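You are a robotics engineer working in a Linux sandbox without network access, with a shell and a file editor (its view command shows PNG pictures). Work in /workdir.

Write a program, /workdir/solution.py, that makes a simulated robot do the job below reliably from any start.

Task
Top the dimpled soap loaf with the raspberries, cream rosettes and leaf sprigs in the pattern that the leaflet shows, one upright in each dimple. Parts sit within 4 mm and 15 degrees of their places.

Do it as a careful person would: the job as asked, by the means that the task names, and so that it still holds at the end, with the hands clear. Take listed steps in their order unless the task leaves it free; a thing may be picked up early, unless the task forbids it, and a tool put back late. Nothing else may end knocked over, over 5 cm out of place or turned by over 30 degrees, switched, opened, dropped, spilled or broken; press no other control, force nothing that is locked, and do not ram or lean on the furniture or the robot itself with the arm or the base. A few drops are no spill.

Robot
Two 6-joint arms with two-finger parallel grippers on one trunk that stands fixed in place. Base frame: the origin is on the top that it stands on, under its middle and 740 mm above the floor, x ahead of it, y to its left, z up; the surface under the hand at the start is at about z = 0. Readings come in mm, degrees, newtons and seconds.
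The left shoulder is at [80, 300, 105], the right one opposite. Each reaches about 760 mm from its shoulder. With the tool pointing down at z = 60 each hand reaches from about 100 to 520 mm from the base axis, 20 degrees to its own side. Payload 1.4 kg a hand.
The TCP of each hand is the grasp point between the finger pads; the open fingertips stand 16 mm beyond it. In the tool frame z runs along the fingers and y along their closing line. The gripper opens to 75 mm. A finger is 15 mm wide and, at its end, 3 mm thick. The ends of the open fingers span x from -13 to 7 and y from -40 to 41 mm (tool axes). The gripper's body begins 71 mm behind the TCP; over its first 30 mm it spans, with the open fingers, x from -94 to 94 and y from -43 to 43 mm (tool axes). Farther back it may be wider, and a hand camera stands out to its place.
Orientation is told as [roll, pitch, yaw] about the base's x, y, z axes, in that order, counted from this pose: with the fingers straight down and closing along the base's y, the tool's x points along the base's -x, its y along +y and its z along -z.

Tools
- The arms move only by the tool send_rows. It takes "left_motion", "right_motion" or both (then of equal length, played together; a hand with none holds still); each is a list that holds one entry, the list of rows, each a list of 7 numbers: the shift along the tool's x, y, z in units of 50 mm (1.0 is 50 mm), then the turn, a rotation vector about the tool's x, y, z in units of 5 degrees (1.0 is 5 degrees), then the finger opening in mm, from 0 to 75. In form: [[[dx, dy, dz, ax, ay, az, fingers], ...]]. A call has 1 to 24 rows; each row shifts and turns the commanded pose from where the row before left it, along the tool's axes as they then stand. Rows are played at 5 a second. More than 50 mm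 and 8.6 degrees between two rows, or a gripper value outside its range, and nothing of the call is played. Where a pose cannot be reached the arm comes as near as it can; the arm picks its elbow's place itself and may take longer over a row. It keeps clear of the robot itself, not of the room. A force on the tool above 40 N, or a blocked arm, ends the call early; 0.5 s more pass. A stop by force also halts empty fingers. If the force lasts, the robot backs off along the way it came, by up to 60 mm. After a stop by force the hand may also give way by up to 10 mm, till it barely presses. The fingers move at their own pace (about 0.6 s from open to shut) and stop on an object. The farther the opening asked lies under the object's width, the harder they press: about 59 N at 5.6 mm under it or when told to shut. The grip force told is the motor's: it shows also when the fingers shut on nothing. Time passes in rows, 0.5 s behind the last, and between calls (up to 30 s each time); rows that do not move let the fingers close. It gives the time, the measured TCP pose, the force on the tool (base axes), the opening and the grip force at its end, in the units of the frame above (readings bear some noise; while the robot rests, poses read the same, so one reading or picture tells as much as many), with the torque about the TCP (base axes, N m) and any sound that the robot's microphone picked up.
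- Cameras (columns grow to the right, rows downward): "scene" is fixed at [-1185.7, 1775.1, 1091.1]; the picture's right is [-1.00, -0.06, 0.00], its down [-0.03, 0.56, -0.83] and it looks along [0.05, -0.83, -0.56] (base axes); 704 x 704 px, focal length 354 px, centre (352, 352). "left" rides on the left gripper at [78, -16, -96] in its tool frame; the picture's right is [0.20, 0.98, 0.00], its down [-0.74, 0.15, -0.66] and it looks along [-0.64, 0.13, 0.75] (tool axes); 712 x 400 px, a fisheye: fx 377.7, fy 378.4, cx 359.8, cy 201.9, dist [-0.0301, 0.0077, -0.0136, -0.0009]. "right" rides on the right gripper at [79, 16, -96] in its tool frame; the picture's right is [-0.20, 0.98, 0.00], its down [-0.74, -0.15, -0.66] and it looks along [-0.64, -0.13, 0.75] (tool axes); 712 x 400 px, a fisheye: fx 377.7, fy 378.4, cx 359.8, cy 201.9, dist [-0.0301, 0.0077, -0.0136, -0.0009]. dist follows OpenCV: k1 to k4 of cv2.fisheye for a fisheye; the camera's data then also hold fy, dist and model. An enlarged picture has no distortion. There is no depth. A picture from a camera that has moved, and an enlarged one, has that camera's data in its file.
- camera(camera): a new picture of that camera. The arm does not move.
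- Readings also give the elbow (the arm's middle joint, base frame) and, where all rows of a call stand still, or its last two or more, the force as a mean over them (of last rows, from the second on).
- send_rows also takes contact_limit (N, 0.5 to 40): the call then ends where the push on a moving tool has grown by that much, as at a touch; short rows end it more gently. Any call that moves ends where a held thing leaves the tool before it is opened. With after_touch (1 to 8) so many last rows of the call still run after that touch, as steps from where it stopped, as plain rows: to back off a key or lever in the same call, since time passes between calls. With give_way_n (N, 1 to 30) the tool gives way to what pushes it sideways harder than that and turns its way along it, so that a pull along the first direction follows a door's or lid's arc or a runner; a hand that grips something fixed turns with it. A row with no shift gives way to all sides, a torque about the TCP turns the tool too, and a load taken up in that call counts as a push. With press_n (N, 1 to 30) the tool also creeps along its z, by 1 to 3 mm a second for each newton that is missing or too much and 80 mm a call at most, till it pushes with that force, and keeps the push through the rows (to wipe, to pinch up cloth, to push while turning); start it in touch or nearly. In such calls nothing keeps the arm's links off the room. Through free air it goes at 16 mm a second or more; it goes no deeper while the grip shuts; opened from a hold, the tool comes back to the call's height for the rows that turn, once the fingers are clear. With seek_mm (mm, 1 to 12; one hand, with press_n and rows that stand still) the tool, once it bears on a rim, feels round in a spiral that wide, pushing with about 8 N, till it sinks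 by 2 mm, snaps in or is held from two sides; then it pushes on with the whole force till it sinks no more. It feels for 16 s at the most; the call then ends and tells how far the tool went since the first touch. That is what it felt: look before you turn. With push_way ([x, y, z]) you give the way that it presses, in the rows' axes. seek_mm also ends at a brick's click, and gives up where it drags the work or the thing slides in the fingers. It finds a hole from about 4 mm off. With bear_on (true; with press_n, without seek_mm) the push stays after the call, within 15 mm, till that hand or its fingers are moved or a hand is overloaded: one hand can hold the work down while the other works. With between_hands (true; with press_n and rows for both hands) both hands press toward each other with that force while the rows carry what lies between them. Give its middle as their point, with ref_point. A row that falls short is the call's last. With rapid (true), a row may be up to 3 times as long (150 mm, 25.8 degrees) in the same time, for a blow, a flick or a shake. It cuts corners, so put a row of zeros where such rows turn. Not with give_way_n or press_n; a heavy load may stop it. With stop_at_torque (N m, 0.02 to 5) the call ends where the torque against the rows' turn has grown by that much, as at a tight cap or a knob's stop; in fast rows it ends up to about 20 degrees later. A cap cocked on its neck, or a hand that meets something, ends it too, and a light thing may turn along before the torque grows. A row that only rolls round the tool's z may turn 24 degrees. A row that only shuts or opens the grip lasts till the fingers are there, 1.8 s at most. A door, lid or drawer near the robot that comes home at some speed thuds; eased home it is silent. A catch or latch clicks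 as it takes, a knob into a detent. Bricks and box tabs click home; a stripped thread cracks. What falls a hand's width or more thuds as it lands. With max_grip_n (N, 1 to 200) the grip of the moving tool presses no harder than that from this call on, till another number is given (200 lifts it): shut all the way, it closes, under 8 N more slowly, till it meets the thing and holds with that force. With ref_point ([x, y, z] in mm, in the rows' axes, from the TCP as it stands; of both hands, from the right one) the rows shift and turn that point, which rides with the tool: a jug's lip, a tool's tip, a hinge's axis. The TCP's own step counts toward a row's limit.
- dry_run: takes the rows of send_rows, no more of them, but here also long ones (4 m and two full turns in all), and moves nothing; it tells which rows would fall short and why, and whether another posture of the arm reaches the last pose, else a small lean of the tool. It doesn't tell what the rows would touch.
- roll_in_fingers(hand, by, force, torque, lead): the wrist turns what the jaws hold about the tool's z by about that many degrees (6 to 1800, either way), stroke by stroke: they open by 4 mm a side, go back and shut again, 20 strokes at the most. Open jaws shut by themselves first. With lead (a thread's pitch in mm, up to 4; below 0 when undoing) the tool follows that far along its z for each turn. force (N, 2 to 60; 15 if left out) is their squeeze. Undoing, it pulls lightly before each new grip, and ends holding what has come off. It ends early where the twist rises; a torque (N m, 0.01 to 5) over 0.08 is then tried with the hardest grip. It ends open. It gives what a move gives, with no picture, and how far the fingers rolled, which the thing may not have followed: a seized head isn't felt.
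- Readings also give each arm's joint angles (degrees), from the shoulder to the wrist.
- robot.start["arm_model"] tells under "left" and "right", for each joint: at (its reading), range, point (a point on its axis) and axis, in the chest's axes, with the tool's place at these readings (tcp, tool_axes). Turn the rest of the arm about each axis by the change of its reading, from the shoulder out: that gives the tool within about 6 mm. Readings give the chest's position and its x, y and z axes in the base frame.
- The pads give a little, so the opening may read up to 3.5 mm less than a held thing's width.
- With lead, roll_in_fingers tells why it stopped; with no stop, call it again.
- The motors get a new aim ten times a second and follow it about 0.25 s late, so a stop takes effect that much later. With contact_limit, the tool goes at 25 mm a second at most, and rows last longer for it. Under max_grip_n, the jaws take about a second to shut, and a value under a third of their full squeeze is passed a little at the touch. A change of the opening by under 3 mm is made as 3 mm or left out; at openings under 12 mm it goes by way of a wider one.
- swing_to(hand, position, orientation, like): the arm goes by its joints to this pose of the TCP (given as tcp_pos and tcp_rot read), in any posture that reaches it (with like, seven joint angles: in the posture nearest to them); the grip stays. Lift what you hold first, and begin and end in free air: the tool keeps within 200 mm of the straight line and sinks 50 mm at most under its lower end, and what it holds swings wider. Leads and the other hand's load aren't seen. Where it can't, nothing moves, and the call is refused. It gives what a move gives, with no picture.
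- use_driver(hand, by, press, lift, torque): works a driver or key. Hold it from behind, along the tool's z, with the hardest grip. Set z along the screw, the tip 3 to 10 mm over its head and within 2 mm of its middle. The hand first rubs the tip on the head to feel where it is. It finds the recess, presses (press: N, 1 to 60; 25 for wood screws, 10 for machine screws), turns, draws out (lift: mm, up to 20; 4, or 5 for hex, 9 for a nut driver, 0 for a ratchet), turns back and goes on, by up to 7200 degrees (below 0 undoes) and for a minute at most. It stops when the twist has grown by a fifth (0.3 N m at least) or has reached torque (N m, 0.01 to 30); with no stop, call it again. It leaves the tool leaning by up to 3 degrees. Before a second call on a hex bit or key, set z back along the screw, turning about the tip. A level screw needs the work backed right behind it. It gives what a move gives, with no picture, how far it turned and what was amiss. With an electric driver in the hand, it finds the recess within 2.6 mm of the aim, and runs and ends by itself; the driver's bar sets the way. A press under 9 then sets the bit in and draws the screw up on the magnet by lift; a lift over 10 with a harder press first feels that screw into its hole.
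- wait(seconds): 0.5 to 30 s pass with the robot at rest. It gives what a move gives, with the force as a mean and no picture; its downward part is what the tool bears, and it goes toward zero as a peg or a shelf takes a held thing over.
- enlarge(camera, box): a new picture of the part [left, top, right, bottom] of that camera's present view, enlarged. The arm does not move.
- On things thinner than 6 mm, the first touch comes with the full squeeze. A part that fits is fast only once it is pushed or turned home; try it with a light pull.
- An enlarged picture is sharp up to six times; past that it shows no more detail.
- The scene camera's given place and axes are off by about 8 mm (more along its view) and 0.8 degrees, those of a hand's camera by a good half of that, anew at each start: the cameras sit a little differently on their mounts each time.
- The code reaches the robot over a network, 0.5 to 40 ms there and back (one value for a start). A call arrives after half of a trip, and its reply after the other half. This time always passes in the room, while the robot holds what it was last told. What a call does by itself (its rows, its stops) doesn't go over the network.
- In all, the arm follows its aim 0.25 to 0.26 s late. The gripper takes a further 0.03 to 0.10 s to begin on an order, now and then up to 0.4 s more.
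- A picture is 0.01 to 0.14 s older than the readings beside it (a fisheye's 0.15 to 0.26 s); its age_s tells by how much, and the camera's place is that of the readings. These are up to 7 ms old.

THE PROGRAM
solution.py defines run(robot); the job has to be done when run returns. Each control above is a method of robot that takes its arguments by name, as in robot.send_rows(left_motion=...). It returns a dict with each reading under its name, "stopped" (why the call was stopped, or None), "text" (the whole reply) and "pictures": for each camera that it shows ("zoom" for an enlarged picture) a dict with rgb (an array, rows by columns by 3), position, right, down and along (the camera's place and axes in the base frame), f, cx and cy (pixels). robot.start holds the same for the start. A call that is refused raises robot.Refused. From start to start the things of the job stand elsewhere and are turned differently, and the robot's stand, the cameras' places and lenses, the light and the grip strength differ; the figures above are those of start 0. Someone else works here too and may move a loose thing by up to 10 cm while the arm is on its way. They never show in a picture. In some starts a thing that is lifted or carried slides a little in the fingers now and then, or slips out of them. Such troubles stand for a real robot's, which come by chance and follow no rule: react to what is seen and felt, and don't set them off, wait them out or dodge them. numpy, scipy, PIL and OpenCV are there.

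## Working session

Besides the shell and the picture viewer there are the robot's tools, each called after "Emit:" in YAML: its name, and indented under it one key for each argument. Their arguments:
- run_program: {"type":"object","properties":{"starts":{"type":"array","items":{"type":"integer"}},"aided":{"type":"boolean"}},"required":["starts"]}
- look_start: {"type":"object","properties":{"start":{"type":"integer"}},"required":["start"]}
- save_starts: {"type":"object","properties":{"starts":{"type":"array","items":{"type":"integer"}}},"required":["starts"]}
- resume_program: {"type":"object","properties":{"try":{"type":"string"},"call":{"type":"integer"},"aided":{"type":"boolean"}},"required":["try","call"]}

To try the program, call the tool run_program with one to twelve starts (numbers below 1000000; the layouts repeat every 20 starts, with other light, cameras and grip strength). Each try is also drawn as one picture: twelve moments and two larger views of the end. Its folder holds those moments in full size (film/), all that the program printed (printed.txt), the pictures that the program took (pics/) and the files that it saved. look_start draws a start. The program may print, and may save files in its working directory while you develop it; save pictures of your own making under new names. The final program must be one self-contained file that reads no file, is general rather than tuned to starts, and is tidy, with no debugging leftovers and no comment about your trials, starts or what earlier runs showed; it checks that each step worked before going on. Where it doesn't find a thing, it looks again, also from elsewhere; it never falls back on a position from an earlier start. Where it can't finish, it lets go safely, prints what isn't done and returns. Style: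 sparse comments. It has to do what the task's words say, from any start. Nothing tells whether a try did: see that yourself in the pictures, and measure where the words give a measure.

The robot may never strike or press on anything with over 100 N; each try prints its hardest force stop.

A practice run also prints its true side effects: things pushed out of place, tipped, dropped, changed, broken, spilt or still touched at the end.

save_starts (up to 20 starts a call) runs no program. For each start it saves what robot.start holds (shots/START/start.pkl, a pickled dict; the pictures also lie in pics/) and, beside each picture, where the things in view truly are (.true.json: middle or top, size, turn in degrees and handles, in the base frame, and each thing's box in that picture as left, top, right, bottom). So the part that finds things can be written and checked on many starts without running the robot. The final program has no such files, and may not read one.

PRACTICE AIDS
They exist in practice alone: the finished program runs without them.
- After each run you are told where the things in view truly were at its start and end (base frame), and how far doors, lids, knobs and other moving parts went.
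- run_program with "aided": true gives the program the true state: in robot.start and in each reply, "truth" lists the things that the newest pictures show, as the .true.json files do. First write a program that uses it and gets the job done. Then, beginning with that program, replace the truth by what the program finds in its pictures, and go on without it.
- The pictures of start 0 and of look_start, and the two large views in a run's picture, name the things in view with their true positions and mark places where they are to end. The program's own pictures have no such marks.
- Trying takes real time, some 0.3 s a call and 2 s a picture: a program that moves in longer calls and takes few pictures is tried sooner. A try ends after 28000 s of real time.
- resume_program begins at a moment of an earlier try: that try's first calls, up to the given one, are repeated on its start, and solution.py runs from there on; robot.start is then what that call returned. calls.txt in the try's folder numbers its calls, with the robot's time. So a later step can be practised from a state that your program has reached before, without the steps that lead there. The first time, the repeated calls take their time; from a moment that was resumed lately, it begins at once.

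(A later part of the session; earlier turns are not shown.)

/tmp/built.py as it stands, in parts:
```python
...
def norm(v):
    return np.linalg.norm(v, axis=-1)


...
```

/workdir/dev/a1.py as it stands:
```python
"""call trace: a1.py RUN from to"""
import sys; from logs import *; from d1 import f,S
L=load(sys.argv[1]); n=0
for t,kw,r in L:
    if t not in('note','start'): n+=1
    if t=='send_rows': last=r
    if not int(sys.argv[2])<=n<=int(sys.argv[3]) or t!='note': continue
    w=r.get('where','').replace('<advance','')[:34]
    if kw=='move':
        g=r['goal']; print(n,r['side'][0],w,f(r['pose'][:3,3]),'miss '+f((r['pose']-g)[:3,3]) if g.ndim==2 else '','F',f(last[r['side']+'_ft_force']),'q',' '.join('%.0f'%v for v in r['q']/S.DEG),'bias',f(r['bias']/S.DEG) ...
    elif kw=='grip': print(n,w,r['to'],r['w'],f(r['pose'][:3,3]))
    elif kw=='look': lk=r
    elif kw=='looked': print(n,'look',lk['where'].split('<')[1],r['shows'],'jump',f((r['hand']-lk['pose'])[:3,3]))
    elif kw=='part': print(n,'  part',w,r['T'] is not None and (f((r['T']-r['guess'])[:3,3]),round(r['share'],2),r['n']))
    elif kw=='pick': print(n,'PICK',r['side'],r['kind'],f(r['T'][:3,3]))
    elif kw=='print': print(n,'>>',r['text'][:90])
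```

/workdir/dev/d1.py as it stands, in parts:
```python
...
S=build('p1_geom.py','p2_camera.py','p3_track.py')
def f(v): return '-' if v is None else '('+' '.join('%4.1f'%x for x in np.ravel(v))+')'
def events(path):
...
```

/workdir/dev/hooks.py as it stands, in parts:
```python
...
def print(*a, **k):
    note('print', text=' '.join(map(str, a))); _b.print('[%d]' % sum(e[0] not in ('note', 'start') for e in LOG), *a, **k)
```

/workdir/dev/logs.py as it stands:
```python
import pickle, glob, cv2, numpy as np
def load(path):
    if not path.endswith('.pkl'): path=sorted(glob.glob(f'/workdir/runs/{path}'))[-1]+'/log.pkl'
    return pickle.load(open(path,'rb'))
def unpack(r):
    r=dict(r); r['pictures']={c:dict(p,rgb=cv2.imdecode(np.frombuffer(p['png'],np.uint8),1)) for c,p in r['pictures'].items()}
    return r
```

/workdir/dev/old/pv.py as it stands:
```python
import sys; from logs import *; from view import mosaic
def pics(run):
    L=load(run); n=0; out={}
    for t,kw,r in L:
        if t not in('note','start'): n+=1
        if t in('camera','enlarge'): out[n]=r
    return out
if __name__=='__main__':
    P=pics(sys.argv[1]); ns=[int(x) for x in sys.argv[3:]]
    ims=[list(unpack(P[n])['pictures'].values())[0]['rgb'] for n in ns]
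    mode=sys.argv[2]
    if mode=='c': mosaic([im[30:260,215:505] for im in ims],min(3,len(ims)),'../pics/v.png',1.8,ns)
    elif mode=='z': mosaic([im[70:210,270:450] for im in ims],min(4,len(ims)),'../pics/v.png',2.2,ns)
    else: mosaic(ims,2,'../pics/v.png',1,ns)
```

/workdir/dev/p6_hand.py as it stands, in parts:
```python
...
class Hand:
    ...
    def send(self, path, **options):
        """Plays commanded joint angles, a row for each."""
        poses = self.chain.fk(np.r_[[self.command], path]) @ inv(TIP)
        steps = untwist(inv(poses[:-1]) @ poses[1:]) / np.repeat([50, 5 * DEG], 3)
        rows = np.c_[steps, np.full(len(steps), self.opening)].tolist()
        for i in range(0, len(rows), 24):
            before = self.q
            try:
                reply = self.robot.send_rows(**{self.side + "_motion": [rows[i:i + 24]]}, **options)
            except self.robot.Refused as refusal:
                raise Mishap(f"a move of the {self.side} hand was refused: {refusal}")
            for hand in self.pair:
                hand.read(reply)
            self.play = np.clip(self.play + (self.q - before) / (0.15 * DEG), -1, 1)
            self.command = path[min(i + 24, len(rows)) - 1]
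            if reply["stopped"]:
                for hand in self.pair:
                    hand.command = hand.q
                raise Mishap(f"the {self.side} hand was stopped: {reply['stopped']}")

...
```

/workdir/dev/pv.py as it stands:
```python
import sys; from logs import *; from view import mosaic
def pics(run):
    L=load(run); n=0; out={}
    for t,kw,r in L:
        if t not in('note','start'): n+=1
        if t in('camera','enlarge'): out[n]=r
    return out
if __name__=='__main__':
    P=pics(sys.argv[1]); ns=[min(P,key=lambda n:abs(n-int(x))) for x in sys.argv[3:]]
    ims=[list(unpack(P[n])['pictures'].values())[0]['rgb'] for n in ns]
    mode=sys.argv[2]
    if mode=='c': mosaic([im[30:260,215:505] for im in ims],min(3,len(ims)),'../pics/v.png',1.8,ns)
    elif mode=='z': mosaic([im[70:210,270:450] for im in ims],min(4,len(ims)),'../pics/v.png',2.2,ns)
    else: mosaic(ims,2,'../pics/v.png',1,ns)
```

```bash
cd /workdir/dev; cat f1.py insp.py; sed -i "s/things=\[y for y in d\['truth'\] if y\['size'\]\[0\]<40\]/things=[y for y in d['truth'] if y['name'][:4] in KIND and y['size'][0]<40]/" g0.py; time python g0.py /tmp/g0.pkl '014*' 013_start5
```

```text
from insp import *
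import time,pickle
S=build('p1_geom.py','p2_camera.py','p3_track.py','p4_calib.py','p5_parts.py','p6_hand.py')
rows=[]
for name,P,pattern,truth in inspections(S,'013*'):
    parts=[S.Part(k,S.shift(*S.DIMPLES[i]-4*S.UP)) for i,k in enumerate(pattern)]
    t0=time.time()
    for i,q in enumerate(parts):
        V=[]
        for p in P:
            eye=p.eye[:3,3]
            if S.norm(q.middle-eye)<300: V.append((p,p.free([o.body() for o in parts if 15<S.norm(o.middle-q.middle)<70 and S.norm(o.middle-eye)<S.norm(q.middle-eye)])))
        fit=S.fit_part(V,q.kind,q.T,(3,3,2,0.2,0.2,1e-4),(4,3,2.5,2.5,2.5))
        if fit is None: print(name,i,'none'); continue
        d=S.inv(q.T)@fit.T; c=S.apply(d,10*S.UP)-10*S.UP
        rows.append((name,i,q.kind,c,d[:2,2]/S.DEG,fit.share(),len(fit.found),np.sqrt(np.diag(S.inv(fit.information+1e-6*np.eye(6)))),truth.get(i)))
pickle.dump(rows,open('/tmp/f1.pkl','wb'))
for k in range(3):
    R=[r for r in rows if r[2]==k]; G=[r for r in R if not(r[8] and r[8][2]>2)]
    print('RWL'[k],len(G),'z',np.mean([r[3][2] for r in G]).round(2),np.std([r[3][2] for r in G]).round(2),'zmax',np.sort([r[3][2] for r in G])[-4:],'tilt',np.percentile([S.norm(r[4]) for r in G],[50,90,97,100]),'share',np.percentile([r[5] for r in G],[0,5,50])*100,'n',np.percentile([r[6] for r in G],[0,5,50]),'xyerr',np.std([r[3][:2]-r[8][0] for r in G if r[8]],0))
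    for r in R:
        if r[8] and r[8][2]>2 or r[3][2]>1.0 or S.norm(r[4])>8: print('   ',r[0],r[1],r[3],r[4],round(r[5],2),r[6],r[7][:3],r[7][3:5]/S.DEG,r[8])
"""inspection pictures of runs, with the true state of each seated part"""
from lib import *
import d1
def inspections(S,pat):
    for path in runs(pat):
        D=[d for d in looks(S,path) if 'inspect' in d['where']]
        if not D: continue
        P=[]
        for d in D:
            r=[r for k,r in d['after'] if k=='looked'][0]
            if 'loaf' in r['shows']:
                p=d['pic'](); p.put(S.inv(r['scene']['loaf'])@r['hand']); p.rgb=d['rgb']; p.n=d['n']; P.append(p)
        sc=r['scene']; x=D[-1]['known']['dimpled soap loaf']; yaw=S.stand_of(sc['loaf'])[2]; ty=x['yaw']*S.DEG; ty+=np.pi*np.round((yaw-ty)/np.pi)
        W=S.inv(S.flat((*x['centre'][:2],ty))); truth={}
        for d in D:
            for y in d['truth']:
                if y['size'][0]<40:
                    c=S.apply(W,y['centre']); i=int(np.argmin(S.norm(S.DIMPLES-c))); truth[i]=((c-S.DIMPLES[i])[:2],y['centre'][2],y['tilt'])
        yield path[-11:],P,sc['pattern'],truth
12623 63 1441 Counter({(1, 100, 9.0): 20, (0, 104, 9.0): 8, (0, 104, 13.0): 8, (1, 100, 13.0): 7, (2, 100, 9.0): 6, (2, 107, 84.0): 2, (0, 101, 82.0): 1, (1, 118, 82.0): 1, (1, 75, 85.0): 1, (1, 125, 83.0): 1, (1, 122, 82.0): 1, (1, 100, 85.0): 1, (2, 100, 86.0): 1, (1, 70, 85.0): 1, (1, 71, 85.0): 1, (2, 100, 13.0): 1, (0, 104, 82.0): 1, (1, 108, 82.0): 1})
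real	0m5.088s
user	0m4.399s
sys	0m0.741s
```

```bash
cd /workdir/dev; for s in 0 1 3 4 7 9 10 13 14 16 18 19; do echo "== $s"; grep -v "dropped\|^real" ../runs/014_start$s/printed.txt | cut -c1-130 | head -8; done; python a1.py ../runs/014_start13 400 410
```

```text
== 0
Traceback (most recent call last):
  File "solution.py", line 1545, in run
    try: _run(Recorder(robot))
         ~~~~^^^^^^^^^^^^^^^^^
  File "solution.py", line 1460, in run
    for hand in job.hands: job.calibrate(hand)
                           ~~~~~~~~~~~~~^^^^^^
  File "solution.py", line 1131, in calibrate
== 1
[69] a cream rosette is not where it was
[380] Mishap('there is no room round a raspberry')
[492] Mishap('the fingers missed a leaf sprig')
[495] Mishap('a leaf sprig is not where it was')
[550] real 1973 s, cpu 43 s, 1543 entries
== 3
[297] Mishap('a cream rosette is not where it was')
[609] real 2157 s, cpu 43 s, 1739 entries
== 4
[637] real 2220 s, cpu 47 s, 1802 entries
== 7
[585] real 2004 s, cpu 46 s, 1661 entries
== 9
[585] real 1999 s, cpu 45 s, 1674 entries
== 10
[219] a leaf sprig is not where it was
[558] real 2014 s, cpu 45 s, 1582 entries
== 13
[232] a leaf sprig is not where it was
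[408] Mishap('the right arm fell short')
[543] real 1914 s, cpu 44 s, 1563 entries
== 14
[633] real 2172 s, cpu 49 s, 1799 entries
== 16
[115] a cream rosette is not where it was
[643] real 2299 s, cpu 51 s, 1841 entries
== 18
[598] real 2078 s, cpu 46 s, 1667 entries
== 19
[197] a cream rosette is not where it was
[641] real 2225 s, cpu 50 s, 1816 entries
400 look measure_grip [] jump ( 0.0  0.0  0.0)
400   part locate<measure_grip<pick ('( 0.4 -0.0  0.0)', np.float64(0.93), 42)
401 l pick (236.6 234.9 38.9) miss ( 1.1 -0.8  2.6) F (-0.3 -1.3 -2.2) q -18 -17 121 70 -3 -20 bias ( 0.3 -0.1 -0.2  0.5  0.1  0.4)
402 l travel (229.5 -7.2 120.2)  F (-1.9  2.7 -1.6) q -60 17 67 88 0 -1 bias ( 0.2 -0.1 -0.3  0.5  0.1  0.2)
403  45 45.3 (228.8 -8.1 120.7)
404 l survey (206.9 -95.8 292.5)  F (-4.3  2.3 -4.3) q -45 24 40 94 56 -34 bias ( 0.2  0.1 -0.4  0.6 -0.0  0.2)
405 look survey ['tray1', 'loaf'] jump ( 1.2 -2.5  1.2)
405 >> dropped l 0 [229.  -8.  88.] [226.   0.  85.] 13
405 PICK right 0 (171.1 259.8 -0.0)
406 l travel<park<employ<pick (214.1 402.4 145.8)  F ( 1.4  0.2  2.4) q 36 -23 100 92 3 9 bias ( 0.2  0.2 -0.5  0.5  0.1  0.3)
408 >> Mishap('the right arm fell short')
408 PICK left 0 (282.5 280.5  4.0)
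410 r travel<park<employ<pick (212.8 -405.5 151.0)  F ( 3.1 -0.2  2.2) q -34 -22 98 89 -4 -5 bias ( 0.1  0.8 -1.1  0.7  0.3  0.3)
```

```bash
cd /workdir/dev; python d1.py 014_start4 | head -12; python h1.py '014*' 3
```

```text
/workdir/runs/014_start4
76 r W t-0 w 20.3 5.9 m( 0.1  0.6  1.2)/1 p( 1.1 -0.2 -0.4)/1 ( 1.3  0.6  6.5) d 0 (-0.0  0.4  1.7) end ('(-1.0  0.4)', 86.0, 13)
98 r W t-0 w 19.0 7.5 m(-1.0  0.3  0.6)/0 p( 0.1  0.6  0.0)/0 (-1.7  0.3  4.9) d 3 (-0.7  1.2  2.1) end ('( 0.7  1.0)', 85.0, 12)
122 r W t-0 w 19.9 5.7 m(-0.3  0.6  1.7)/0 p( 1.2 -0.1  0.1)/0 (-0.0  0.6  7.8) d 7 (-1.3  0.0  2.9) end ('( 1.2 -0.0)', 84.0, 0)
143 r W t20 w 20.5 3.3 m(-1.8 -0.2  0.8)/3 p( 0.2 -1.5 -0.3)/1 (-1.9 -0.2  6.2) d 11 (-1.3 -0.6  3.6) end ('( 0.7 -1.0)', 86.0, 12)
165 r W t10 w 20.3 6.2 m(-0.5  0.1  0.5)/1 p( 0.1  0.1  0.9)/1 (-0.5  0.1  6.8) d 15 ( 2.2 -0.3  1.5) end ('(-0.3 -1.0)', 84.0, 0)
186 r W t28 w 19.6 6.8 m(-0.8 -0.0  1.2)/1 p( 2.0  0.1  0.9)/1 (-0.3 -0.0  5.7) d 18 (-0.2 -0.8  2.0) end ('( 1.8  0.0)', 86.0, 13)
209 r L t10 w 20.3 3.3 m( 0.3 -0.6  0.1)/0 p( 1.0  0.1  0.2)/0 ( 1.1 -0.6  8.2) d 2 ( 0.6  0.1  1.5) end ('(10.6 41.2)', 85.0, 12)
230 r L t28 w 19.0 7.9 m( 1.5  0.0  1.0)/1 p(-1.1 -0.8  1.3)/2 ( 2.1  0.0  8.8) d 5 ( 5.5 -2.4  3.3) end ('( 0.6 -1.7)', 87.0, 14)
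282 r W t10 w 20.3 6.2 m(-1.6  0.4  3.0)/14 (-1.2  0.4  8.6) d None  end None .  88.] [253.  -2.  83.] 125
309 l W t10 w 19.9 6.1 m(-2.3 -1.0  2.8)/13 (-2.2 -0.9  8.5) d None  end None .  88.] [317.  76.  85.] 100
337 r W t-0 w 19.9 5.1 m(-0.9  0.0  0.5)/0 (-0.7  0.0  6.9) d None  end None 12.] [ 362. -114.    9.] 100
-3.5 W t-0 tip4.0 e-0.1 1 (-1.8  5.4) (-1.0  3.1) (-0.7  2.9) (-0.1  1.9) ( 1.6  0.2) 18
-3.5 W t10 tip6.8 e 0.6 3 (-2.2  4.8) (-1.7  3.5) ( 0.4  3.6) ( 3.0  2.4) ( 4.4 -0.3) 0
-3.5 L t28 tip9.1 e 1.8 1 (-1.2  6.4) (-0.9  0.0) ( 0.6 -0.5) ( 1.4 -1.6) 0
-3.5 W t20 tip3.9 e 0.2 1 (-1.7  5.1) (-0.8  2.7) ( 0.7  3.5) ( 1.8  3.1) 0
-3.0 W t10 tip5.2 e 1.0 2 (-1.8  6.1) (-1.9  3.0) (-0.1  2.9) ( 3.3  2.6) ( 3.5  1.7) 0
-3.0 W t20 tip5.0 e 1.2 1 (-1.1  4.7) (-1.2  3.5) ( 0.8  2.9) ( 1.6  3.0) 0
-3.0 W t10 tip5.3 e-0.3 5 (-1.6  5.6) (-2.8  3.0) (-0.7  2.8) ( 0.8  2.4) ( 1.8  2.0) 12
-3.0 W t10 tip2.8 e 2.4 4 (-1.7  4.2) (-1.3  4.2) ( 1.5  3.9) ( 1.8  3.9) 0
-3.0 W t-0 tip5.1 e 0.7 2 (-2.2  5.1) (-1.2  3.7) (-0.5  3.3) (-0.8  3.1) (-0.4  1.3) 12
-3.0 L t28 None 2 (-2.1  5.6) (-1.0  3.4) ( 1.5  2.5) ( 2.1  2.8) ?
-2.5 W t10 tip4.2 e 0.5 4 (-2.2  6.2) (-2.4  3.2) ( 2.2  2.1) ( 2.6  2.6) 0
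-2.5 W t-0 tip2.7 e-1.0 1 (-1.7  5.9) (-1.1  2.5) ( 1.6  1.5) ( 3.4  1.5) 0
-2.5 L t28 tip4.0 e-1.1 5 (-1.3  4.5) (-1.2  2.7) ( 1.6  4.8) ( 5.5  3.3) ( 5.5  2.4) 14
2.5 L t-0 None 2 (-1.9  5.5) (-2.9 -0.0) (-1.0 -0.1) (-1.5  0.2) ( 1.3  0.2) ?
2.5 W t-0 tip4.1 e 0.7 1 (-2.0  5.3) (-2.1  1.2) (-1.9  1.0) (-1.6  0.8) ( 1.4  0.1) 0
2.5 W t-0 tip4.6 e 0.0 2 (-2.1  4.6) (-1.6  0.7) (-1.4  0.6) (-1.3  0.6) (-0.5  0.2) 0
2.5 L t10 tip7.0 e-6.0 1 (-1.6  6.1) (-1.8  2.9) ( 0.5  2.9) ( 2.6  0.8) ( 2.4 -1.1) 0
3.0 W t-0 tip3.7 e-0.5 6 (-1.9  5.3) (-1.8 -0.4) (-1.0 -0.5) (-0.5 -0.6) ( 1.4 -0.6) 0
3.0 W t-0 tip3.8 e 0.6 3 (-2.0  5.2) (-2.2  0.1) (-2.5  0.3) (-2.0 -0.3) (-1.6 -0.2) 0
3.0 L t20 tip6.8 e-0.2 1 (-1.5  5.2) (-1.8 -0.6) (-0.2  1.7) (-0.0  1.4) ( 0.2  1.5) 0
3.0 W t20 tip5.1 e 0.1 6 (-1.9  2.6) (-2.4  0.7) (-1.7  1.4) (-1.4  1.2) (-0.4  1.3) 0
3.0 L t10 None 1 (-2.3  5.0) (-1.9 -0.2) (-1.4  0.8) (-1.1  0.8) ( 1.0  0.7) ?
3.0 W t-0 tip3.4 e 1.2 1 (-1.9  4.7) (-1.6  2.3) (-1.2  2.8) (-1.3  2.9) ( 1.4  1.2) 0
3.0 W t28 tip4.9 e 1.1 1 (-1.8  4.2) (-2.2  1.7) (-2.0  1.0) (-1.7  0.8) (-1.2  1.1) 0
3.5 W t-0 tip4.8 e 0.2 2 (-1.8  5.6) (-1.6  2.4) (-0.7  1.6) (-0.3  1.8) ( 2.6  0.4) 18
3.5 W t10 tip5.2 e 0.5 1 (-1.2  6.2) (-1.6  2.4) (-0.6  2.5) (-0.5  2.1) (-0.0  0.6) 14
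3.5 W t10 tip4.1 e-0.6 2 (-1.7  5.5) (-1.4  1.9) (-0.4  2.2) (-0.6  2.0) ( 0.9  0.6) 14
3.5 L t-0 None 1 (-1.4  6.2) (-2.4  1.3) (-2.1  0.5) (-2.2  0.4) ( 0.9 -0.1) ?
above (-1.7  0.0  5.6) ( 0.3  0.3  0.7)
down (-1.6 -0.0  2.3) ( 0.8  0.5  1.4)
slid (-0.2 -0.1  2.1) ( 1.2  0.5  1.3)
last ( 0.1 -0.1  1.8) ( 1.5  0.6  1.2)
open ( 1.4 -0.0  1.0) ( 1.4  0.6  1.2)
```

```bash
cd /workdir/dev; cat > x.py <<'E'
from logs import *
L=load('../runs/014_start13/log.pkl'); n=0
for t,kw,r in L:
    if t not in('note','start'):
        n+=1
        if 406<=n<=409: print(n,t,len(list(kw.values())[0][0]) if t=='send_rows' else '',r['text'][:700].replace('\n',' | '))
    if t=='note' and kw=='pick' and 404<n<409: print(r['grasp'].round(2))
E
python x.py
```

```text
[[-4.6000e-01 -8.6000e-01  2.4000e-01  1.7106e+02]
 [-7.6000e-01  5.2000e-01  4.0000e-01  2.5980e+02]
 [-4.7000e-01  0.0000e+00 -8.8000e-01  5.4700e+00]
 [ 0.0000e+00  0.0000e+00  0.0000e+00  1.0000e+00]]
406 send_rows 18 time_s: 709.6 | left_tcp_pos: [196.4, 396.7, 161.1] | left_tcp_rot: [-1.5, -12.0, 27.3] | left_ft_force: [1.4, 0.2, 2.4] | left_moment: [-0.03, 0.05, 0.06] | left_grip_width: 75.0 | left_gripper_force: 0.1 | left_joint angles: [-36.4, -23.3, 0.0, 113.8, 77.8, 86.7, -8.8] | left_elbow: [-8.0, 250.1, 348.2] | right_tcp_pos: [212.1, -391.0, 162.7] | right_tcp_rot: [2.5, -14.7, -27.5] | right_ft_force: [0.6, -0.7, 0.4] | right_moment: [0.0, 0.01, 0.01] | right_grip_width: 74.7 | right_gripper_force: 0.1 | right_joint angles: [-33.3, -23.5, 0.0, 113.7, 75.4, 86.0, -5.6] | right_elbow: [-11.0, -252.9, 347.1] | left joints allow a turn about the tool's z of: [120.0, -140.0] | chest position: [-0.0, 0.1, 105.0] | chest axes: [[1.0, 0.0,
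407 send_rows 24 time_s: 714.7 | left_tcp_pos: [196.0, 396.7, 160.8] | left_tcp_rot: [-1.5, -11.9, 27.4] | left_ft_force: [0.9, 0.6, 0.3] | left_moment: [0.02, 0.05, 0.05] | left_grip_width: 75.0 | left_gripper_force: 0.0 | left_joint angles: [-36.4, -23.3, 0.0, 113.9, 77.8, 86.7, -8.8] | left_elbow: [-8.0, 250.1, 348.2] | right_tcp_pos: [173.3, 253.7, 69.2] | right_tcp_rot: [3.8, -28.0, 54.3] | right_ft_force: [1.1, 7.3, 0.7] | right_moment: [-0.04, 0.02, 0.03] | right_grip_width: 28.8 | right_gripper_force: 0.0 | right_joint angles: [79.1, 59.2, 0.0, 30.2, 63.3, 97.8, 21.9] | right_elbow: [107.0, -58.1, 240.1] | right hand out of reach, approached as far as the arm can: row 23 (row 23: the arm would meet the other arm; short by 6.0 mm and 
408 send_rows 1 time_s: 715.5 | left_tcp_pos: [196.1, 396.7, 160.8] | left_tcp_rot: [-1.5, -11.9, 27.4] | left_ft_force: [0.6, 1.3, 0.4] | left_moment: [-0.02, 0.0, 0.0] | left_grip_width: 75.0 | left_gripper_force: 0.0 | left_joint angles: [-36.4, -23.3, 0.0, 113.9, 77.8, 86.7, -8.8] | left_elbow: [-8.0, 250.1, 348.2] | right_tcp_pos: [171.8, 255.2, 74.1] | right_tcp_rot: [4.1, -28.3, 54.3] | right_ft_force: [-0.7, -2.8, -0.8] | right_moment: [0.0, 0.0, 0.0] | right_grip_width: 28.8 | right_gripper_force: 0.0 | right_joint angles: [79.2, 59.8, 0.0, 28.2, 64.4, 97.7, 22.0] | right_elbow: [106.1, -56.1, 237.9] | right joints allow a turn about the tool's z of: [60.0, -30.0] | chest position: [-0.0, 0.1, 105.0] | chest axes: [[1.0, 0.0, 0.0], [0.
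[[-9.8000e-01  9.0000e-02  1.7000e-01  2.8246e+02]
 [ 9.0000e-02  1.0000e+00 -2.0000e-02  2.8049e+02]
 [-1.7000e-01  0.0000e+00 -9.8000e-01  8.7300e+00]
 [ 0.0000e+00  0.0000e+00  0.0000e+00  1.0000e+00]]
409 send_rows 24 time_s: 721.0 | left_tcp_pos: [196.0, 396.7, 160.7] | left_tcp_rot: [-1.4, -11.9, 27.4] | left_ft_force: [1.5, -0.2, 0.3] | left_moment: [-0.02, 0.04, 0.01] | left_grip_width: 75.0 | left_gripper_force: 0.0 | left_joint angles: [-36.4, -23.3, 0.0, 113.9, 77.8, 86.7, -8.8] | left_elbow: [-8.0, 250.1, 348.2] | right_tcp_pos: [220.5, -396.4, 168.1] | right_tcp_rot: [2.4, -14.9, -28.3] | right_ft_force: [1.9, -0.1, 1.2] | right_moment: [-0.03, 0.03, -0.05] | right_grip_width: 28.8 | right_gripper_force: 0.0 | right_joint angles: [-33.1, -21.4, 0.0, 111.3, 75.4, 86.4, -4.6] | right_elbow: [-4.1, -258.1, 351.2] | right joints allow a turn about the tool's z of: [140.0, -120.0] | chest position: [-0.0, 0.1, 105.0] | chest axes: [[1.0, 
```

```bash
cd /workdir/dev; cat > x.py <<'E'
from d1 import *
for path in sorted(glob.glob('/workdir/runs/01[234]*')):
    for c in events(path):
        I=c['inh']
        if len(I)>1 and any(S.norm(i[1]-I[0][1])>2.6 or abs(i[2]-I[0][2])>5 or abs(i[1][0])>2.6 for i in I):
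            print(path[-11:],c['n'],'RWL'[c['kind']],'t%.0f'%(np.arcsin(-c['grasp'][2,0])/S.DEG),' '.join('%s%s/%d/%.1f'%(w[0],f(e),t,wd) for w,e,t,p,wd in I),c['chk'] and f([x or 0 for x in c['chk']]),c.get('end') and c['end'][1:])
E
python x.py
```

```text
/012_start2 73 R t-0 m( 0.8  0.8  0.9)/0/18.8 c( 0.1  0.9 -2.9)/2/18.8 p(-0.1  0.7 -2.1)/1/18.8 ( 0.3  0.1) (83.0, 0)
/012_start2 97 R t-0 m( 0.4  0.2  1.0)/0/18.8 c( 0.8 -1.1 -3.2)/8/18.8 p( 0.5 -0.0 -4.0)/8/18.8 ( 0.6  0.6) (83.0, 0)
/012_start2 120 R t-0 m( 0.1  0.9  0.4)/1/18.8 c(-1.4 -0.2 -2.1)/2/18.8 p(-0.8 -0.5 -1.1)/1/18.8 ( 0.9  0.8) (83.0, 0)
/012_start2 142 R t-0 m(-0.0  1.6  0.9)/3/18.8 c( 0.7  0.5 -3.2)/3/18.8 p( 0.7  1.0 -3.1)/3/18.8 ( 0.7 -0.1) (83.0, 0)
/012_start2 179 R t-0 m(-0.2  1.4 -0.3)/0/19.8 c(-0.3 -0.1 -2.3)/1/19.8 p(-0.5 -0.5 -2.5)/1/19.8 ( 0.8  0.6) (83.0, 0)
/012_start2 209 R t-0 m(-0.3  0.4 -0.2)/2/18.5 c( 1.0 -0.7 -3.6)/2/18.5 p( 0.7 -0.7 -4.2)/2/18.5 (-0.3  0.1) (83.0, 0)
/012_start2 242 R t-0 m( 0.4  0.3  0.9)/0/18.8 c(-0.2 -0.5 -3.1)/6/18.8 p(-0.2 -0.7 -2.9)/6/18.8 ( 0.5  0.4) (83.0, 0)
/012_start2 297 W t28 c(-6.9  0.1  3.7)/1/19.8 p(-5.3  0.6  2.7)/2/19.8 (-0.4  1.3) (86.0, 18)
/012_start5 130 R t20 m( 3.5  0.6  0.5)/0/17.4 c( 4.6  0.3 -3.2)/0/17.4 p( 5.2  0.5 -2.8)/1/17.4 ( 1.1  1.3) (86.0, 20)
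/012_start5 172 R t10 m(-0.1  0.4  0.2)/0/18.7 c( 1.2  0.1 -3.0)/1/18.9 p( 0.8  0.8 -3.0)/1/18.9 (-0.1  0.0) (83.0, 0)
/012_start5 230 R t10 m( 0.7  0.3  0.0)/0/18.7 c(-0.5  0.5 -0.0)/1/18.7 c(-0.3  0.2 -1.1)/1/18.7 c( 0.5  0.8 -3.0)/1/18.7 p( 0.8  0.4 -3.2)/0/18.7 ( 0.1  0.2  0.2  0.0) (83.0, 0)
/012_start5 284 R t10 m(-1.3  0.1 -0.3)/1/18.9 c(-0.0  0.1 -3.9)/1/18.9 p( 1.6  0.2 -4.6)/1/18.9 (-0.4 -0.4) (83.0, 0)
/012_start5 321 R t10 m( 0.2  0.2  0.1)/0/18.2 c( 1.1  0.2 -4.0)/1/18.2 p( 0.8  0.1 -3.9)/1/18.2 (-0.4 -0.2) (83.0, 0)
/012_start5 351 R t10 m( 0.6 -0.5 -0.3)/0/17.9 c(-0.1 -1.1 -3.5)/1/17.9 p( 0.6  0.2 -3.3)/0/17.9 ( 0.1  0.3) (83.0, 0)
/012_start5 385 R t10 m(-0.9  0.1  0.0)/1/18.9 c( 0.1  0.0 -3.6)/1/18.9 p( 0.2 -0.4 -3.3)/1/18.9 ( 0.4  0.3) (83.0, 0)
/012_start5 412 W t10 m( 2.2  0.7  1.7)/1/18.4 c( 0.5  0.6 -3.8)/1/17.9 p( 0.4 -0.2 -3.6)/0/17.9 (-0.3 -0.2) (84.0, 0)
/012_start5 454 W t10 m(-0.3  0.6 -0.1)/0/18.2 c(-0.1  0.4 -3.4)/1/18.2 p( 0.5  0.3 -3.8)/0/18.2 (-0.1  0.0) (84.0, 0)
/012_start5 488 W t10 m(-0.4  0.6  0.7)/2/20.0 c( 0.6  0.1 -2.8)/2/20.0 p( 0.6  0.5 -2.4)/2/20.0 (-0.3 -0.5) (85.0, 11)
/012_start5 525 W t20 m(-0.2  0.4  0.8)/0/19.2 c( 1.9  1.3 -2.8)/1/19.2 p( 0.7  0.1 -2.4)/0/19.2 (-0.1 -0.1) (86.0, 12)
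/012_start5 562 W t20 m( 1.2 -0.1  0.8)/0/18.2 c( 1.0  1.9 -3.1)/1/18.2 p( 2.1  0.9 -2.4)/0/18.2 (-0.1 -0.4) (86.0, 13)
/012_start5 653 L t20 m( 2.5  0.5  0.5)/1/18.9 c( 0.3  0.5 -1.4)/1/18.9 p(-0.6  0.1 -0.6)/0/18.9 ( 0.5  0.6) (86.0, 0)
/012_start7 87 R t-10 m( 0.2  1.1  0.3)/0/18.6 c(-0.5 -0.4 -2.1)/1/18.6 p(-0.3 -0.2 -2.3)/1/18.6 ( 0.5  0.5) (83.0, 0)
/012_start7 112 R t-10 m(-2.6  0.6  0.4)/0/17.7 c(-0.3 -0.8 -3.6)/2/17.7 p( 0.7 -0.1 -3.2)/2/17.7 ( 0.1  0.4) None
/012_start7 165 R t-0 m(-1.1  0.7  0.4)/0/19.7 c(-0.1  0.4 -2.6)/2/19.7 p( 2.8  2.9 -13.0)/0/19.1 ( 0.5 -0.1) (83.0, 0)
/012_start7 247 R t-0 m( 0.5  0.7  0.5)/1/18.8 c( 0.3  0.1 -3.0)/1/18.8 p( 0.3  0.1 -1.9)/0/18.8 ( 0.8  0.8) (83.0, 0)
/012_start7 292 R t10 m( 0.4 -0.2  0.0)/0/18.3 c( 1.3 -0.2 -3.3)/1/18.3 p( 1.4 -0.1 -3.5)/1/18.3 ( 0.4  0.5) (83.0, 0)
/012_start7 349 R t-0 m(-1.7 -0.2  0.6)/0/20.0 c(-0.2 -0.3 -2.8)/0/20.0 p( 0.4 -0.2 -2.8)/1/20.0 ( 0.7  0.7) (83.0, 0)
/012_start7 402 R t-0 m(-0.5  0.3  0.3)/0/20.3 c( 0.1 -0.7 -2.4)/1/20.3 p( 0.0 -0.3 -2.1)/1/20.3 ( 0.7  0.3) (83.0, 0)
/012_start7 444 R t-0 m( 0.5  1.2  0.3)/1/18.8 c(-1.0 -1.1 -2.2)/9/18.8 p(-1.2 -1.2 -1.9)/9/18.8 (-0.1  0.2) (83.0, 0)
/012_start7 568 W t28 m( 1.0  0.7  0.5)/0/18.3 c(-0.3  0.6 -3.3)/1/18.3 p( 0.1  1.2 -2.9)/1/18.3 ( 0.5  0.5) (85.0, 11)
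/012_start7 639 W t10 m(-0.4  0.0  0.5)/1/19.1 c( 0.8 -2.2 -1.7)/1/19.1 p( 0.6 -0.9 -1.8)/0/19.1 ( 0.3 -0.0) (84.0, 0)
/012_start7 697 W t10 m(-0.0  0.4  0.5)/1/18.8 c( 1.1 -0.3 -3.3)/0/18.8 p( 1.0 -1.0 -2.2)/0/18.8 ( 0.2  0.0) (86.0, 13)
/012_start7 857 W t-0 m( 0.0 -0.5  0.5)/1/18.8 c( 0.5 -1.3 -2.6)/1/18.8 p( 0.1 -0.4 -2.4)/1/18.8 (-0.2  0.2) (84.0, 0)
013_start11 185 R t-0 m( 0.6  0.8  0.6)/2/18.6 c( 1.3  0.7 -3.3)/2/19.0 p( 0.7 -0.1 -2.9)/1/19.0 (-0.7 -0.6) (83.0, 0)
013_start11 248 R t-0 m(-0.0  0.7  0.4)/0/18.6 c( 1.4  0.2 -1.1)/1/18.6 p( 1.9  0.5 -1.7)/1/18.6 ( 0.1 -0.3) (83.0, 0)
013_start11 269 W t10 m(-0.2 -0.3  1.5)/2/20.5 c( 0.6  0.8 -1.8)/4/20.1 p( 0.2  0.7 -0.3)/3/20.1 (-0.3 -0.0) (84.0, 0)
013_start12 208 R t20 m( 2.0  0.1  2.0)/4/18.8 c( 1.2 -1.1 -0.4)/4/18.8 p( 0.5 -0.2 -0.6)/4/18.8 ( 0.6  0.5) (83.0, 0)
013_start12 253 W t10 m( 0.2 -0.4  1.4)/0/19.8 c( 0.3  0.9 -1.5)/1/19.8 p( 0.8  0.3 -2.3)/1/19.8 ( 0.3 -0.1) (85.0, 11)
013_start12 276 W t10 m( 0.2 -0.0  1.3)/1/19.8 c( 1.3  0.9 -1.7)/2/19.8 p( 1.5  0.7 -1.8)/2/19.8 (-0.4  0.1) (84.0, 0)
013_start12 318 W t-0 m(-0.4  0.0  1.1)/1/20.5 c( 0.9 -0.2 -1.5)/1/20.5 p( 0.1 -0.5 -2.2)/2/20.5 (-0.4  0.1) (85.0, 11)
013_start12 384 L t10 m(-0.2 -0.0 -0.0)/1/19.8 c( 1.6  0.1 -3.0)/1/19.8 p( 1.1 -0.4 -1.3)/1/19.8 (-0.3 -0.5) (86.0, 0)
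013_start14 61 R t10 m(-1.1  1.0  0.3)/0/20.5 c( 1.5 -0.7 -1.5)/1/20.5 p( 0.7  0.3 -1.1)/1/20.5 ( 0.5  0.2) (83.0, 0)
013_start14 182 R t-0 m(-0.8  1.0  1.2)/1/20.5 c( 0.5 -0.1 -1.0)/1/20.5 p( 0.2 -0.6 -1.2)/1/20.5 ( 0.5  0.6) (83.0, 0)
013_start14 220 W t20 m(-1.5  0.5  0.6)/0/19.2 c( 1.3  0.3 -1.3)/1/19.2 p( 1.8 -0.8 -0.5)/0/19.2 (-0.3 -0.3) (86.0, 12)
013_start14 244 W t28 m( 0.7  0.0  0.3)/3/19.5 c( 2.8  0.9  0.3)/3/19.5 p( 2.5  0.3  1.4)/3/19.5 ( 0.4  2.0) (84.0, 0)
013_start15 88 R t28 m( 0.0  0.1 -0.1)/2/18.7 c( 2.5 -0.8 -1.2)/2/18.6 p( 2.3 -0.1 -0.3)/2/18.6 ( 0.3  0.4) (83.0, 0)
013_start15 133 R t28 m( 3.2  0.2  0.0)/0/18.9 c( 4.0  1.5 -1.8)/1/18.9 p( 2.6  1.6 -1.0)/0/18.9 ( 0.4  0.2) (85.0, 13)
013_start15 216 R t10 m(-0.4  0.2 -0.2)/0/18.9 c( 0.0  0.5 -0.5)/7/18.9 p(-0.0  0.5 -0.8)/7/18.9 (-0.4 -0.3) (83.0, 0)
013_start15 342 W t-0 m(-0.6 -0.2  1.1)/1/19.8 c( 2.0 -0.2 -0.4)/1/19.8 p( 0.9 -0.7 -0.7)/0/19.8 (-0.1  0.1) (84.0, 0)
013_start17 129 R t20 m(-0.3  0.8  0.1)/0/20.0 c( 1.5  1.0 -2.3)/6/18.5 p(-0.2  1.2 -1.9)/6/18.5 (-0.4 -0.1) (83.0, 0)
013_start17 255 W t20 m(-0.5  0.5  1.5)/0/20.7 c( 0.8  0.6 -0.9)/1/20.7 p( 1.5 -0.0 -1.8)/0/20.7 ( 0.0 -0.4) (84.0, 0)
/013_start2 172 R t-0 m(-0.7 -0.1  0.3)/0/18.8 c( 0.2 -0.3 -2.1)/10/18.8 p( 0.7 -1.3 -2.1)/10/18.8 (-0.3 -0.5) (83.0, 0)
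/013_start5 381 W t20 c( 2.1  1.0 -1.9)/6/19.7 p( 2.8  0.6 -1.3)/6/19.7 (-0.2 -0.0) (86.0, 12)
/013_start6 80 R t-10 m(-1.3  0.1  1.1)/0/18.7 c( 0.2 -0.9 -0.0)/6/18.7 p(-0.4 -0.9  0.6)/7/18.7 ( 0.5  0.5) (83.0, 0)
/013_start6 129 R t-10 m( 2.5  0.0 -0.0)/0/18.9 c(-0.4 -0.7  0.1)/0/18.9 p(-0.1 -0.1  0.8)/0/18.9 ( 0.5  0.2) (83.0, 0)
/013_start6 249 R t-0 m( 0.2 -0.5 -0.0)/0/20.4 c( 0.1  0.6 -0.3)/1/20.4 p( 0.0  1.3 -2.0)/1/20.4 ( 0.4  0.2) (83.0, 0)
/013_start7 105 R t-0 m(-0.1  0.7  0.3)/1/18.8 c( 0.5 -0.3 -0.8)/7/18.6 p( 0.1 -0.2 -0.3)/6/18.6 ( 0.2  0.5) (83.0, 0)
/013_start7 130 R t-0 m(-1.3  0.9  0.3)/0/19.7 c( 1.4  0.4 -1.1)/1/19.1 p( 0.3  0.1 -1.2)/1/19.1 ( 0.4  0.5) (83.0, 0)
/013_start7 176 R t-0 m( 1.9  0.8  1.2)/0/19.1 c( 1.5  0.0 -1.1)/2/19.1 p( 0.8 -0.6 -0.9)/1/19.1 ( 0.3  0.1) (83.0, 0)
/013_start7 239 R t-0 m( 1.4  0.9  0.3)/0/19.7 c( 0.0 -0.8  0.5)/2/19.4 p(-0.8 -0.6  0.0)/1/19.4 (-0.3  0.0) (83.0, 0)
/013_start8 157 R t20 m(-0.9  0.9 -0.0)/0/18.8 c( 1.5 -0.1 -0.9)/0/18.8 p( 2.2 -0.6 -1.2)/1/18.8 ( 0.3  0.3) (83.0, 0)
/013_start8 178 R t20 m(-1.0  0.4 -0.1)/1/18.8 c( 1.8 -0.0 -1.3)/3/18.8 p(-0.2 -0.1  0.2)/2/18.8 (-0.3 -0.1) (83.0, 0)
/013_start8 223 R t10 m(-0.4  1.0  0.0)/0/20.0 c( 1.7  0.2 -0.5)/1/20.0 p( 2.1  0.4 -1.3)/2/20.0 ( 0.2  0.3) (83.0, 0)
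/013_start8 266 W t-0 m(-0.3 -0.2  1.0)/1/20.4 c( 1.6 -0.5 -0.7)/0/20.4 p( 2.1 -1.0 -1.2)/0/20.4 (-0.1  0.1) (84.0, 0)
/013_start8 308 W t-0 m(-0.4  0.6  1.4)/0/20.4 c( 0.9 -1.2 -0.9)/0/20.4 p( 0.6 -0.4 -0.9)/1/20.4 (-0.6 -0.5) (84.0, 0)
/013_start9 255 W t28 c( 2.7  1.1  0.2)/1/19.6 p( 1.2 -0.0 -0.1)/1/19.6 (-0.2  0.9) (86.0, 12)
/013_start9 406 L t20 c( 2.6  0.8 -1.6)/0/18.9 p( 2.2  0.4 -0.4)/0/18.9 ( 1.1  0.0) (87.0, 13)
014_start10 128 W t-0 m(-1.5  0.1  0.7)/0/20.5 c( 1.8  0.9 -1.4)/1/20.5 p( 1.0 -0.3 -0.6)/0/20.5 ( 0.0 -0.4) (84.0, 0)
014_start10 149 W t10 m(-0.1 -0.8  0.8)/0/20.2 c( 1.6  0.9 -0.6)/1/20.2 p( 1.0  1.3 -0.9)/0/20.2 ( 0.2 -0.5) (84.0, 0)
014_start10 173 W t-0 m(-0.9 -1.1  0.5)/1/20.8 c(-0.6  1.1  2.2)/2/20.8 p(-0.1  0.1  1.8)/2/20.8 (-0.0  0.0) (84.0, 0)
014_start13 138 W t10 m( 0.7 -0.6  0.7)/0/19.5 c(-0.3  0.3 -0.8)/0/19.5 p(-0.6  0.9 -2.3)/0/19.5 ( 0.0  0.6) (86.0, 12)
014_start14 83 W t-0 m( 1.7  0.6  1.9)/1/20.5 c( 1.7 -0.3 -0.4)/1/20.5 p( 0.7 -0.9 -0.4)/1/20.5 ( 0.1 -0.1) (84.0, 0)
014_start14 190 W t28 m( 2.8  0.7 -0.1)/1/18.5 c( 2.9 -0.2 -1.3)/1/18.5 p( 3.0  0.2 -0.5)/1/18.5 ( 0.5  0.6) (84.0, 0)
014_start16 183 W t10 m( 0.9 -0.7  0.6)/0/18.9 c( 1.1  1.8 -0.2)/1/18.9 p( 0.6  0.3  0.2)/0/18.9 (-0.3  0.7) (84.0, 0)
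/014_start3 178 W t28 c( 8.1  0.5 -1.6)/1/17.9 p( 7.0  0.7 -1.5)/1/17.9 ( 0.4  0.0) (87.0, 0)
/014_start4 143 W t20 m(-1.8 -0.2  0.8)/3/20.5 c( 0.7 -0.9 -0.3)/1/20.3 p( 0.2 -1.5 -0.3)/1/20.3 (-0.4 -0.4) (86.0, 12)
/014_start4 186 W t28 m(-0.8 -0.0  1.2)/1/19.6 c( 1.3  0.7 -0.4)/1/19.6 p( 2.0  0.1  0.9)/1/19.6 (-1.0 -1.0) (86.0, 13)
/014_start4 230 L t28 m( 1.5  0.0  1.0)/1/19.0 c(-0.4 -0.2  0.5)/2/19.0 p(-1.1 -0.8  1.3)/2/19.0 ( 0.7  1.0) (87.0, 14)
/014_start7 239 L t10 c(-5.9  0.3 -0.2)/1/18.6 p(-6.0 -0.5 -0.3)/1/18.6 (-0.4 -1.2) (86.0, 0)
/014_start9 181 W t28 c( 3.6 -0.8 -0.1)/1/18.1 p( 2.9 -0.5 -0.3)/1/18.1 ( 0.1  0.1) (84.0, 0)
```

```bash
cd /workdir/dev; python a1.py ../runs/014_start3 178 197 | cut -c1-150; python a1.py ../runs/014_start7 239 255 | grep -v " [lr] " | cut -c1-150
```

```text
178 recover 29 29.6 (349.5 76.0 114.8)
178 PICK left 1 (314.6 -153.0  4.0)
179 r travel<park<employ<pick (210.7 -400.5 145.0)  F ( 1.1 -0.8 -0.3) q -33 -23 100 88 -2 -9 bias (-0.2  0.1 -0.1  0.1 -0.1 -0.3)
180 l travel<pick (316.1 -152.8 123.0)  F ( 3.3 -5.3  3.5) q -60 41 33 77 0 1 bias ( 0.1 -0.0 -0.1  0.1  0.0 -0.0)
181 look pick ['tray1'] jump (-2.6  0.1  2.5)
181   part locate<pick ('(-0.2  0.5 -0.0)', np.float64(0.86), 29)
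182 l reach<pick (315.8 -151.0 46.7) miss (-0.2  0.9  0.3) F (-1.0  0.8 -0.3) q -59 39 55 59 1 2 bias ( 0.1 -0.1  0.1 -0.0  0.1 -0.0)
183 look pick ['tray1'] jump ( 0.2 -0.9 -0.2)
183   part locate<pick ('( 0.1 -0.2  0.0)', np.float64(0.94), 71)
184 l reach<pick (315.4 -153.6 35.3) miss ( 0.5 -0.1  0.9) F ( 2.9 -5.0  1.1) q -60 40 56 57 1 2 bias ( 0.1 -0.1 -0.1  0.1  0.0 -0.0)
185 l reach<pick (313.2 -153.4  9.6) miss (-1.7  0.1 -0.8) F ( 0.1  0.2  0.2) q -60 40 60 52 1 2 bias ( 0.0 -0.1 -0.0  0.1  0.0 -0.0)
186 l reach<pick (315.2 -154.7 10.7) miss ( 0.3 -1.1  0.2) F (-1.3  1.3 -0.1) q -59 41 60 52 1 2 bias ( 0.0 -0.0 -0.1  0.1  0.0  0.0)
187 pick 0 18.2 (315.9 -155.7 13.3)
188 pick 29 29.3 (316.2 -155.9 12.4)
189 l reach<pick (313.7 -151.9  8.8) miss (-1.2  1.7 -1.7) F (-0.3  0.5 -0.4) q -60 40 60 52 1 2 bias ( 0.1 -0.0 -0.0  0.2  0.1  0.0)
190 l reach<pick (316.4 -155.0 11.0) miss ( 1.5 -1.4  0.6) F (-2.7  4.6 -1.0) q -59 41 60 51 1 2 bias ( 0.2  0.0 -0.1  0.1  0.1  0.0)
191 l reach<pick (314.7 -152.4  9.2) miss (-0.2  1.2 -1.2) F ( 0.2 -1.1  0.3) q -60 40 60 52 1 2 bias ( 0.1  0.0 -0.1  0.1  0.1  0.0)
192 pick 0 18.2 (315.1 -152.7  9.9)
193 look measure_grip ['tray1'] jump ( 0.6 -0.6  0.2)
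193   part locate<measure_grip<pick ('( 0.5 -0.0  0.0)', np.float64(0.51), 39)
194 l pick (316.3 -154.4 36.3) miss ( 0.6 -1.0 -1.9) F ( 0.7  0.0 -0.6) q -60 40 55 58 1 2 bias ( 0.1  0.2 -0.2  0.1  0.1  0.0)
195 l travel<carry<place (320.3 195.5 118.8)  F (-1.7  0.4 -1.9) q -19 -15 104 65 6 13 bias ( 0.1  0.0 -0.0  0.0  0.1 -0.0)
196 look carry ['loaf'] jump ( 0.5  1.2  0.4)
196   part check_grip<carry<place ('( 0.6  0.0  0.4)', np.float64(0.92), 36)
197 l reach<place (321.1 195.6 89.8) miss (-0.4  0.4 -0.4) F ( 0.1 -0.5  0.1) q -19 -14 110 59 6 12 bias ( 0.1  0.1 -0.1  0.1  0.1 -0.0)
239 recover 29 27.3 (166.7 14.8 109.4)
239 PICK right 2 (258.3 -243.3  4.0)
241 look pick ['tray1'] jump (-0.3  0.1  0.9)
241   part locate<pick ('( 0.0  0.0 -0.0)', np.float64(0.95), 82)
243 look pick ['tray1'] jump ( 0.3 -0.7 -0.5)
243   part locate<pick ('(-0.0  0.0  0.0)', np.float64(0.94), 87)
246 pick 0 18.6 (258.4 -242.8 10.7)
247 look measure_grip [] jump ( 0.0  0.0  0.0)
247   part locate<measure_grip<pick ('( 0.2  0.0  0.0)', np.float64(0.33), 33)
250 look carry ['loaf'] jump (-0.8 -0.9 -0.1)
250   part check_grip<carry<place ('(-1.1  0.0 -0.4)', np.float64(0.41), 37)
252 look place ['loaf'] jump (-0.3  0.5  0.2)
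252   part check_grip<place ('( 0.1 -0.1 -1.2)', np.float64(0.44), 36)
```

```bash
cd /workdir/dev; python pv.py ../runs/014_start3 c 183 193 196 && cp ../pics/v.png ../pics/v1.png; python pv.py ../runs/014_start7 c 243 247 250; python - <<'E'
import cv2,numpy as np
a=cv2.imread('/workdir/pics/v1.png'); b=cv2.imread('/workdir/pics/v.png'); cv2.imwrite('/workdir/pics/v.png',cv2.resize(np.vstack([a,b]),None,fx=0.75,fy=0.75,interpolation=cv2.INTER_AREA))
E
```

```text
(no output)
```

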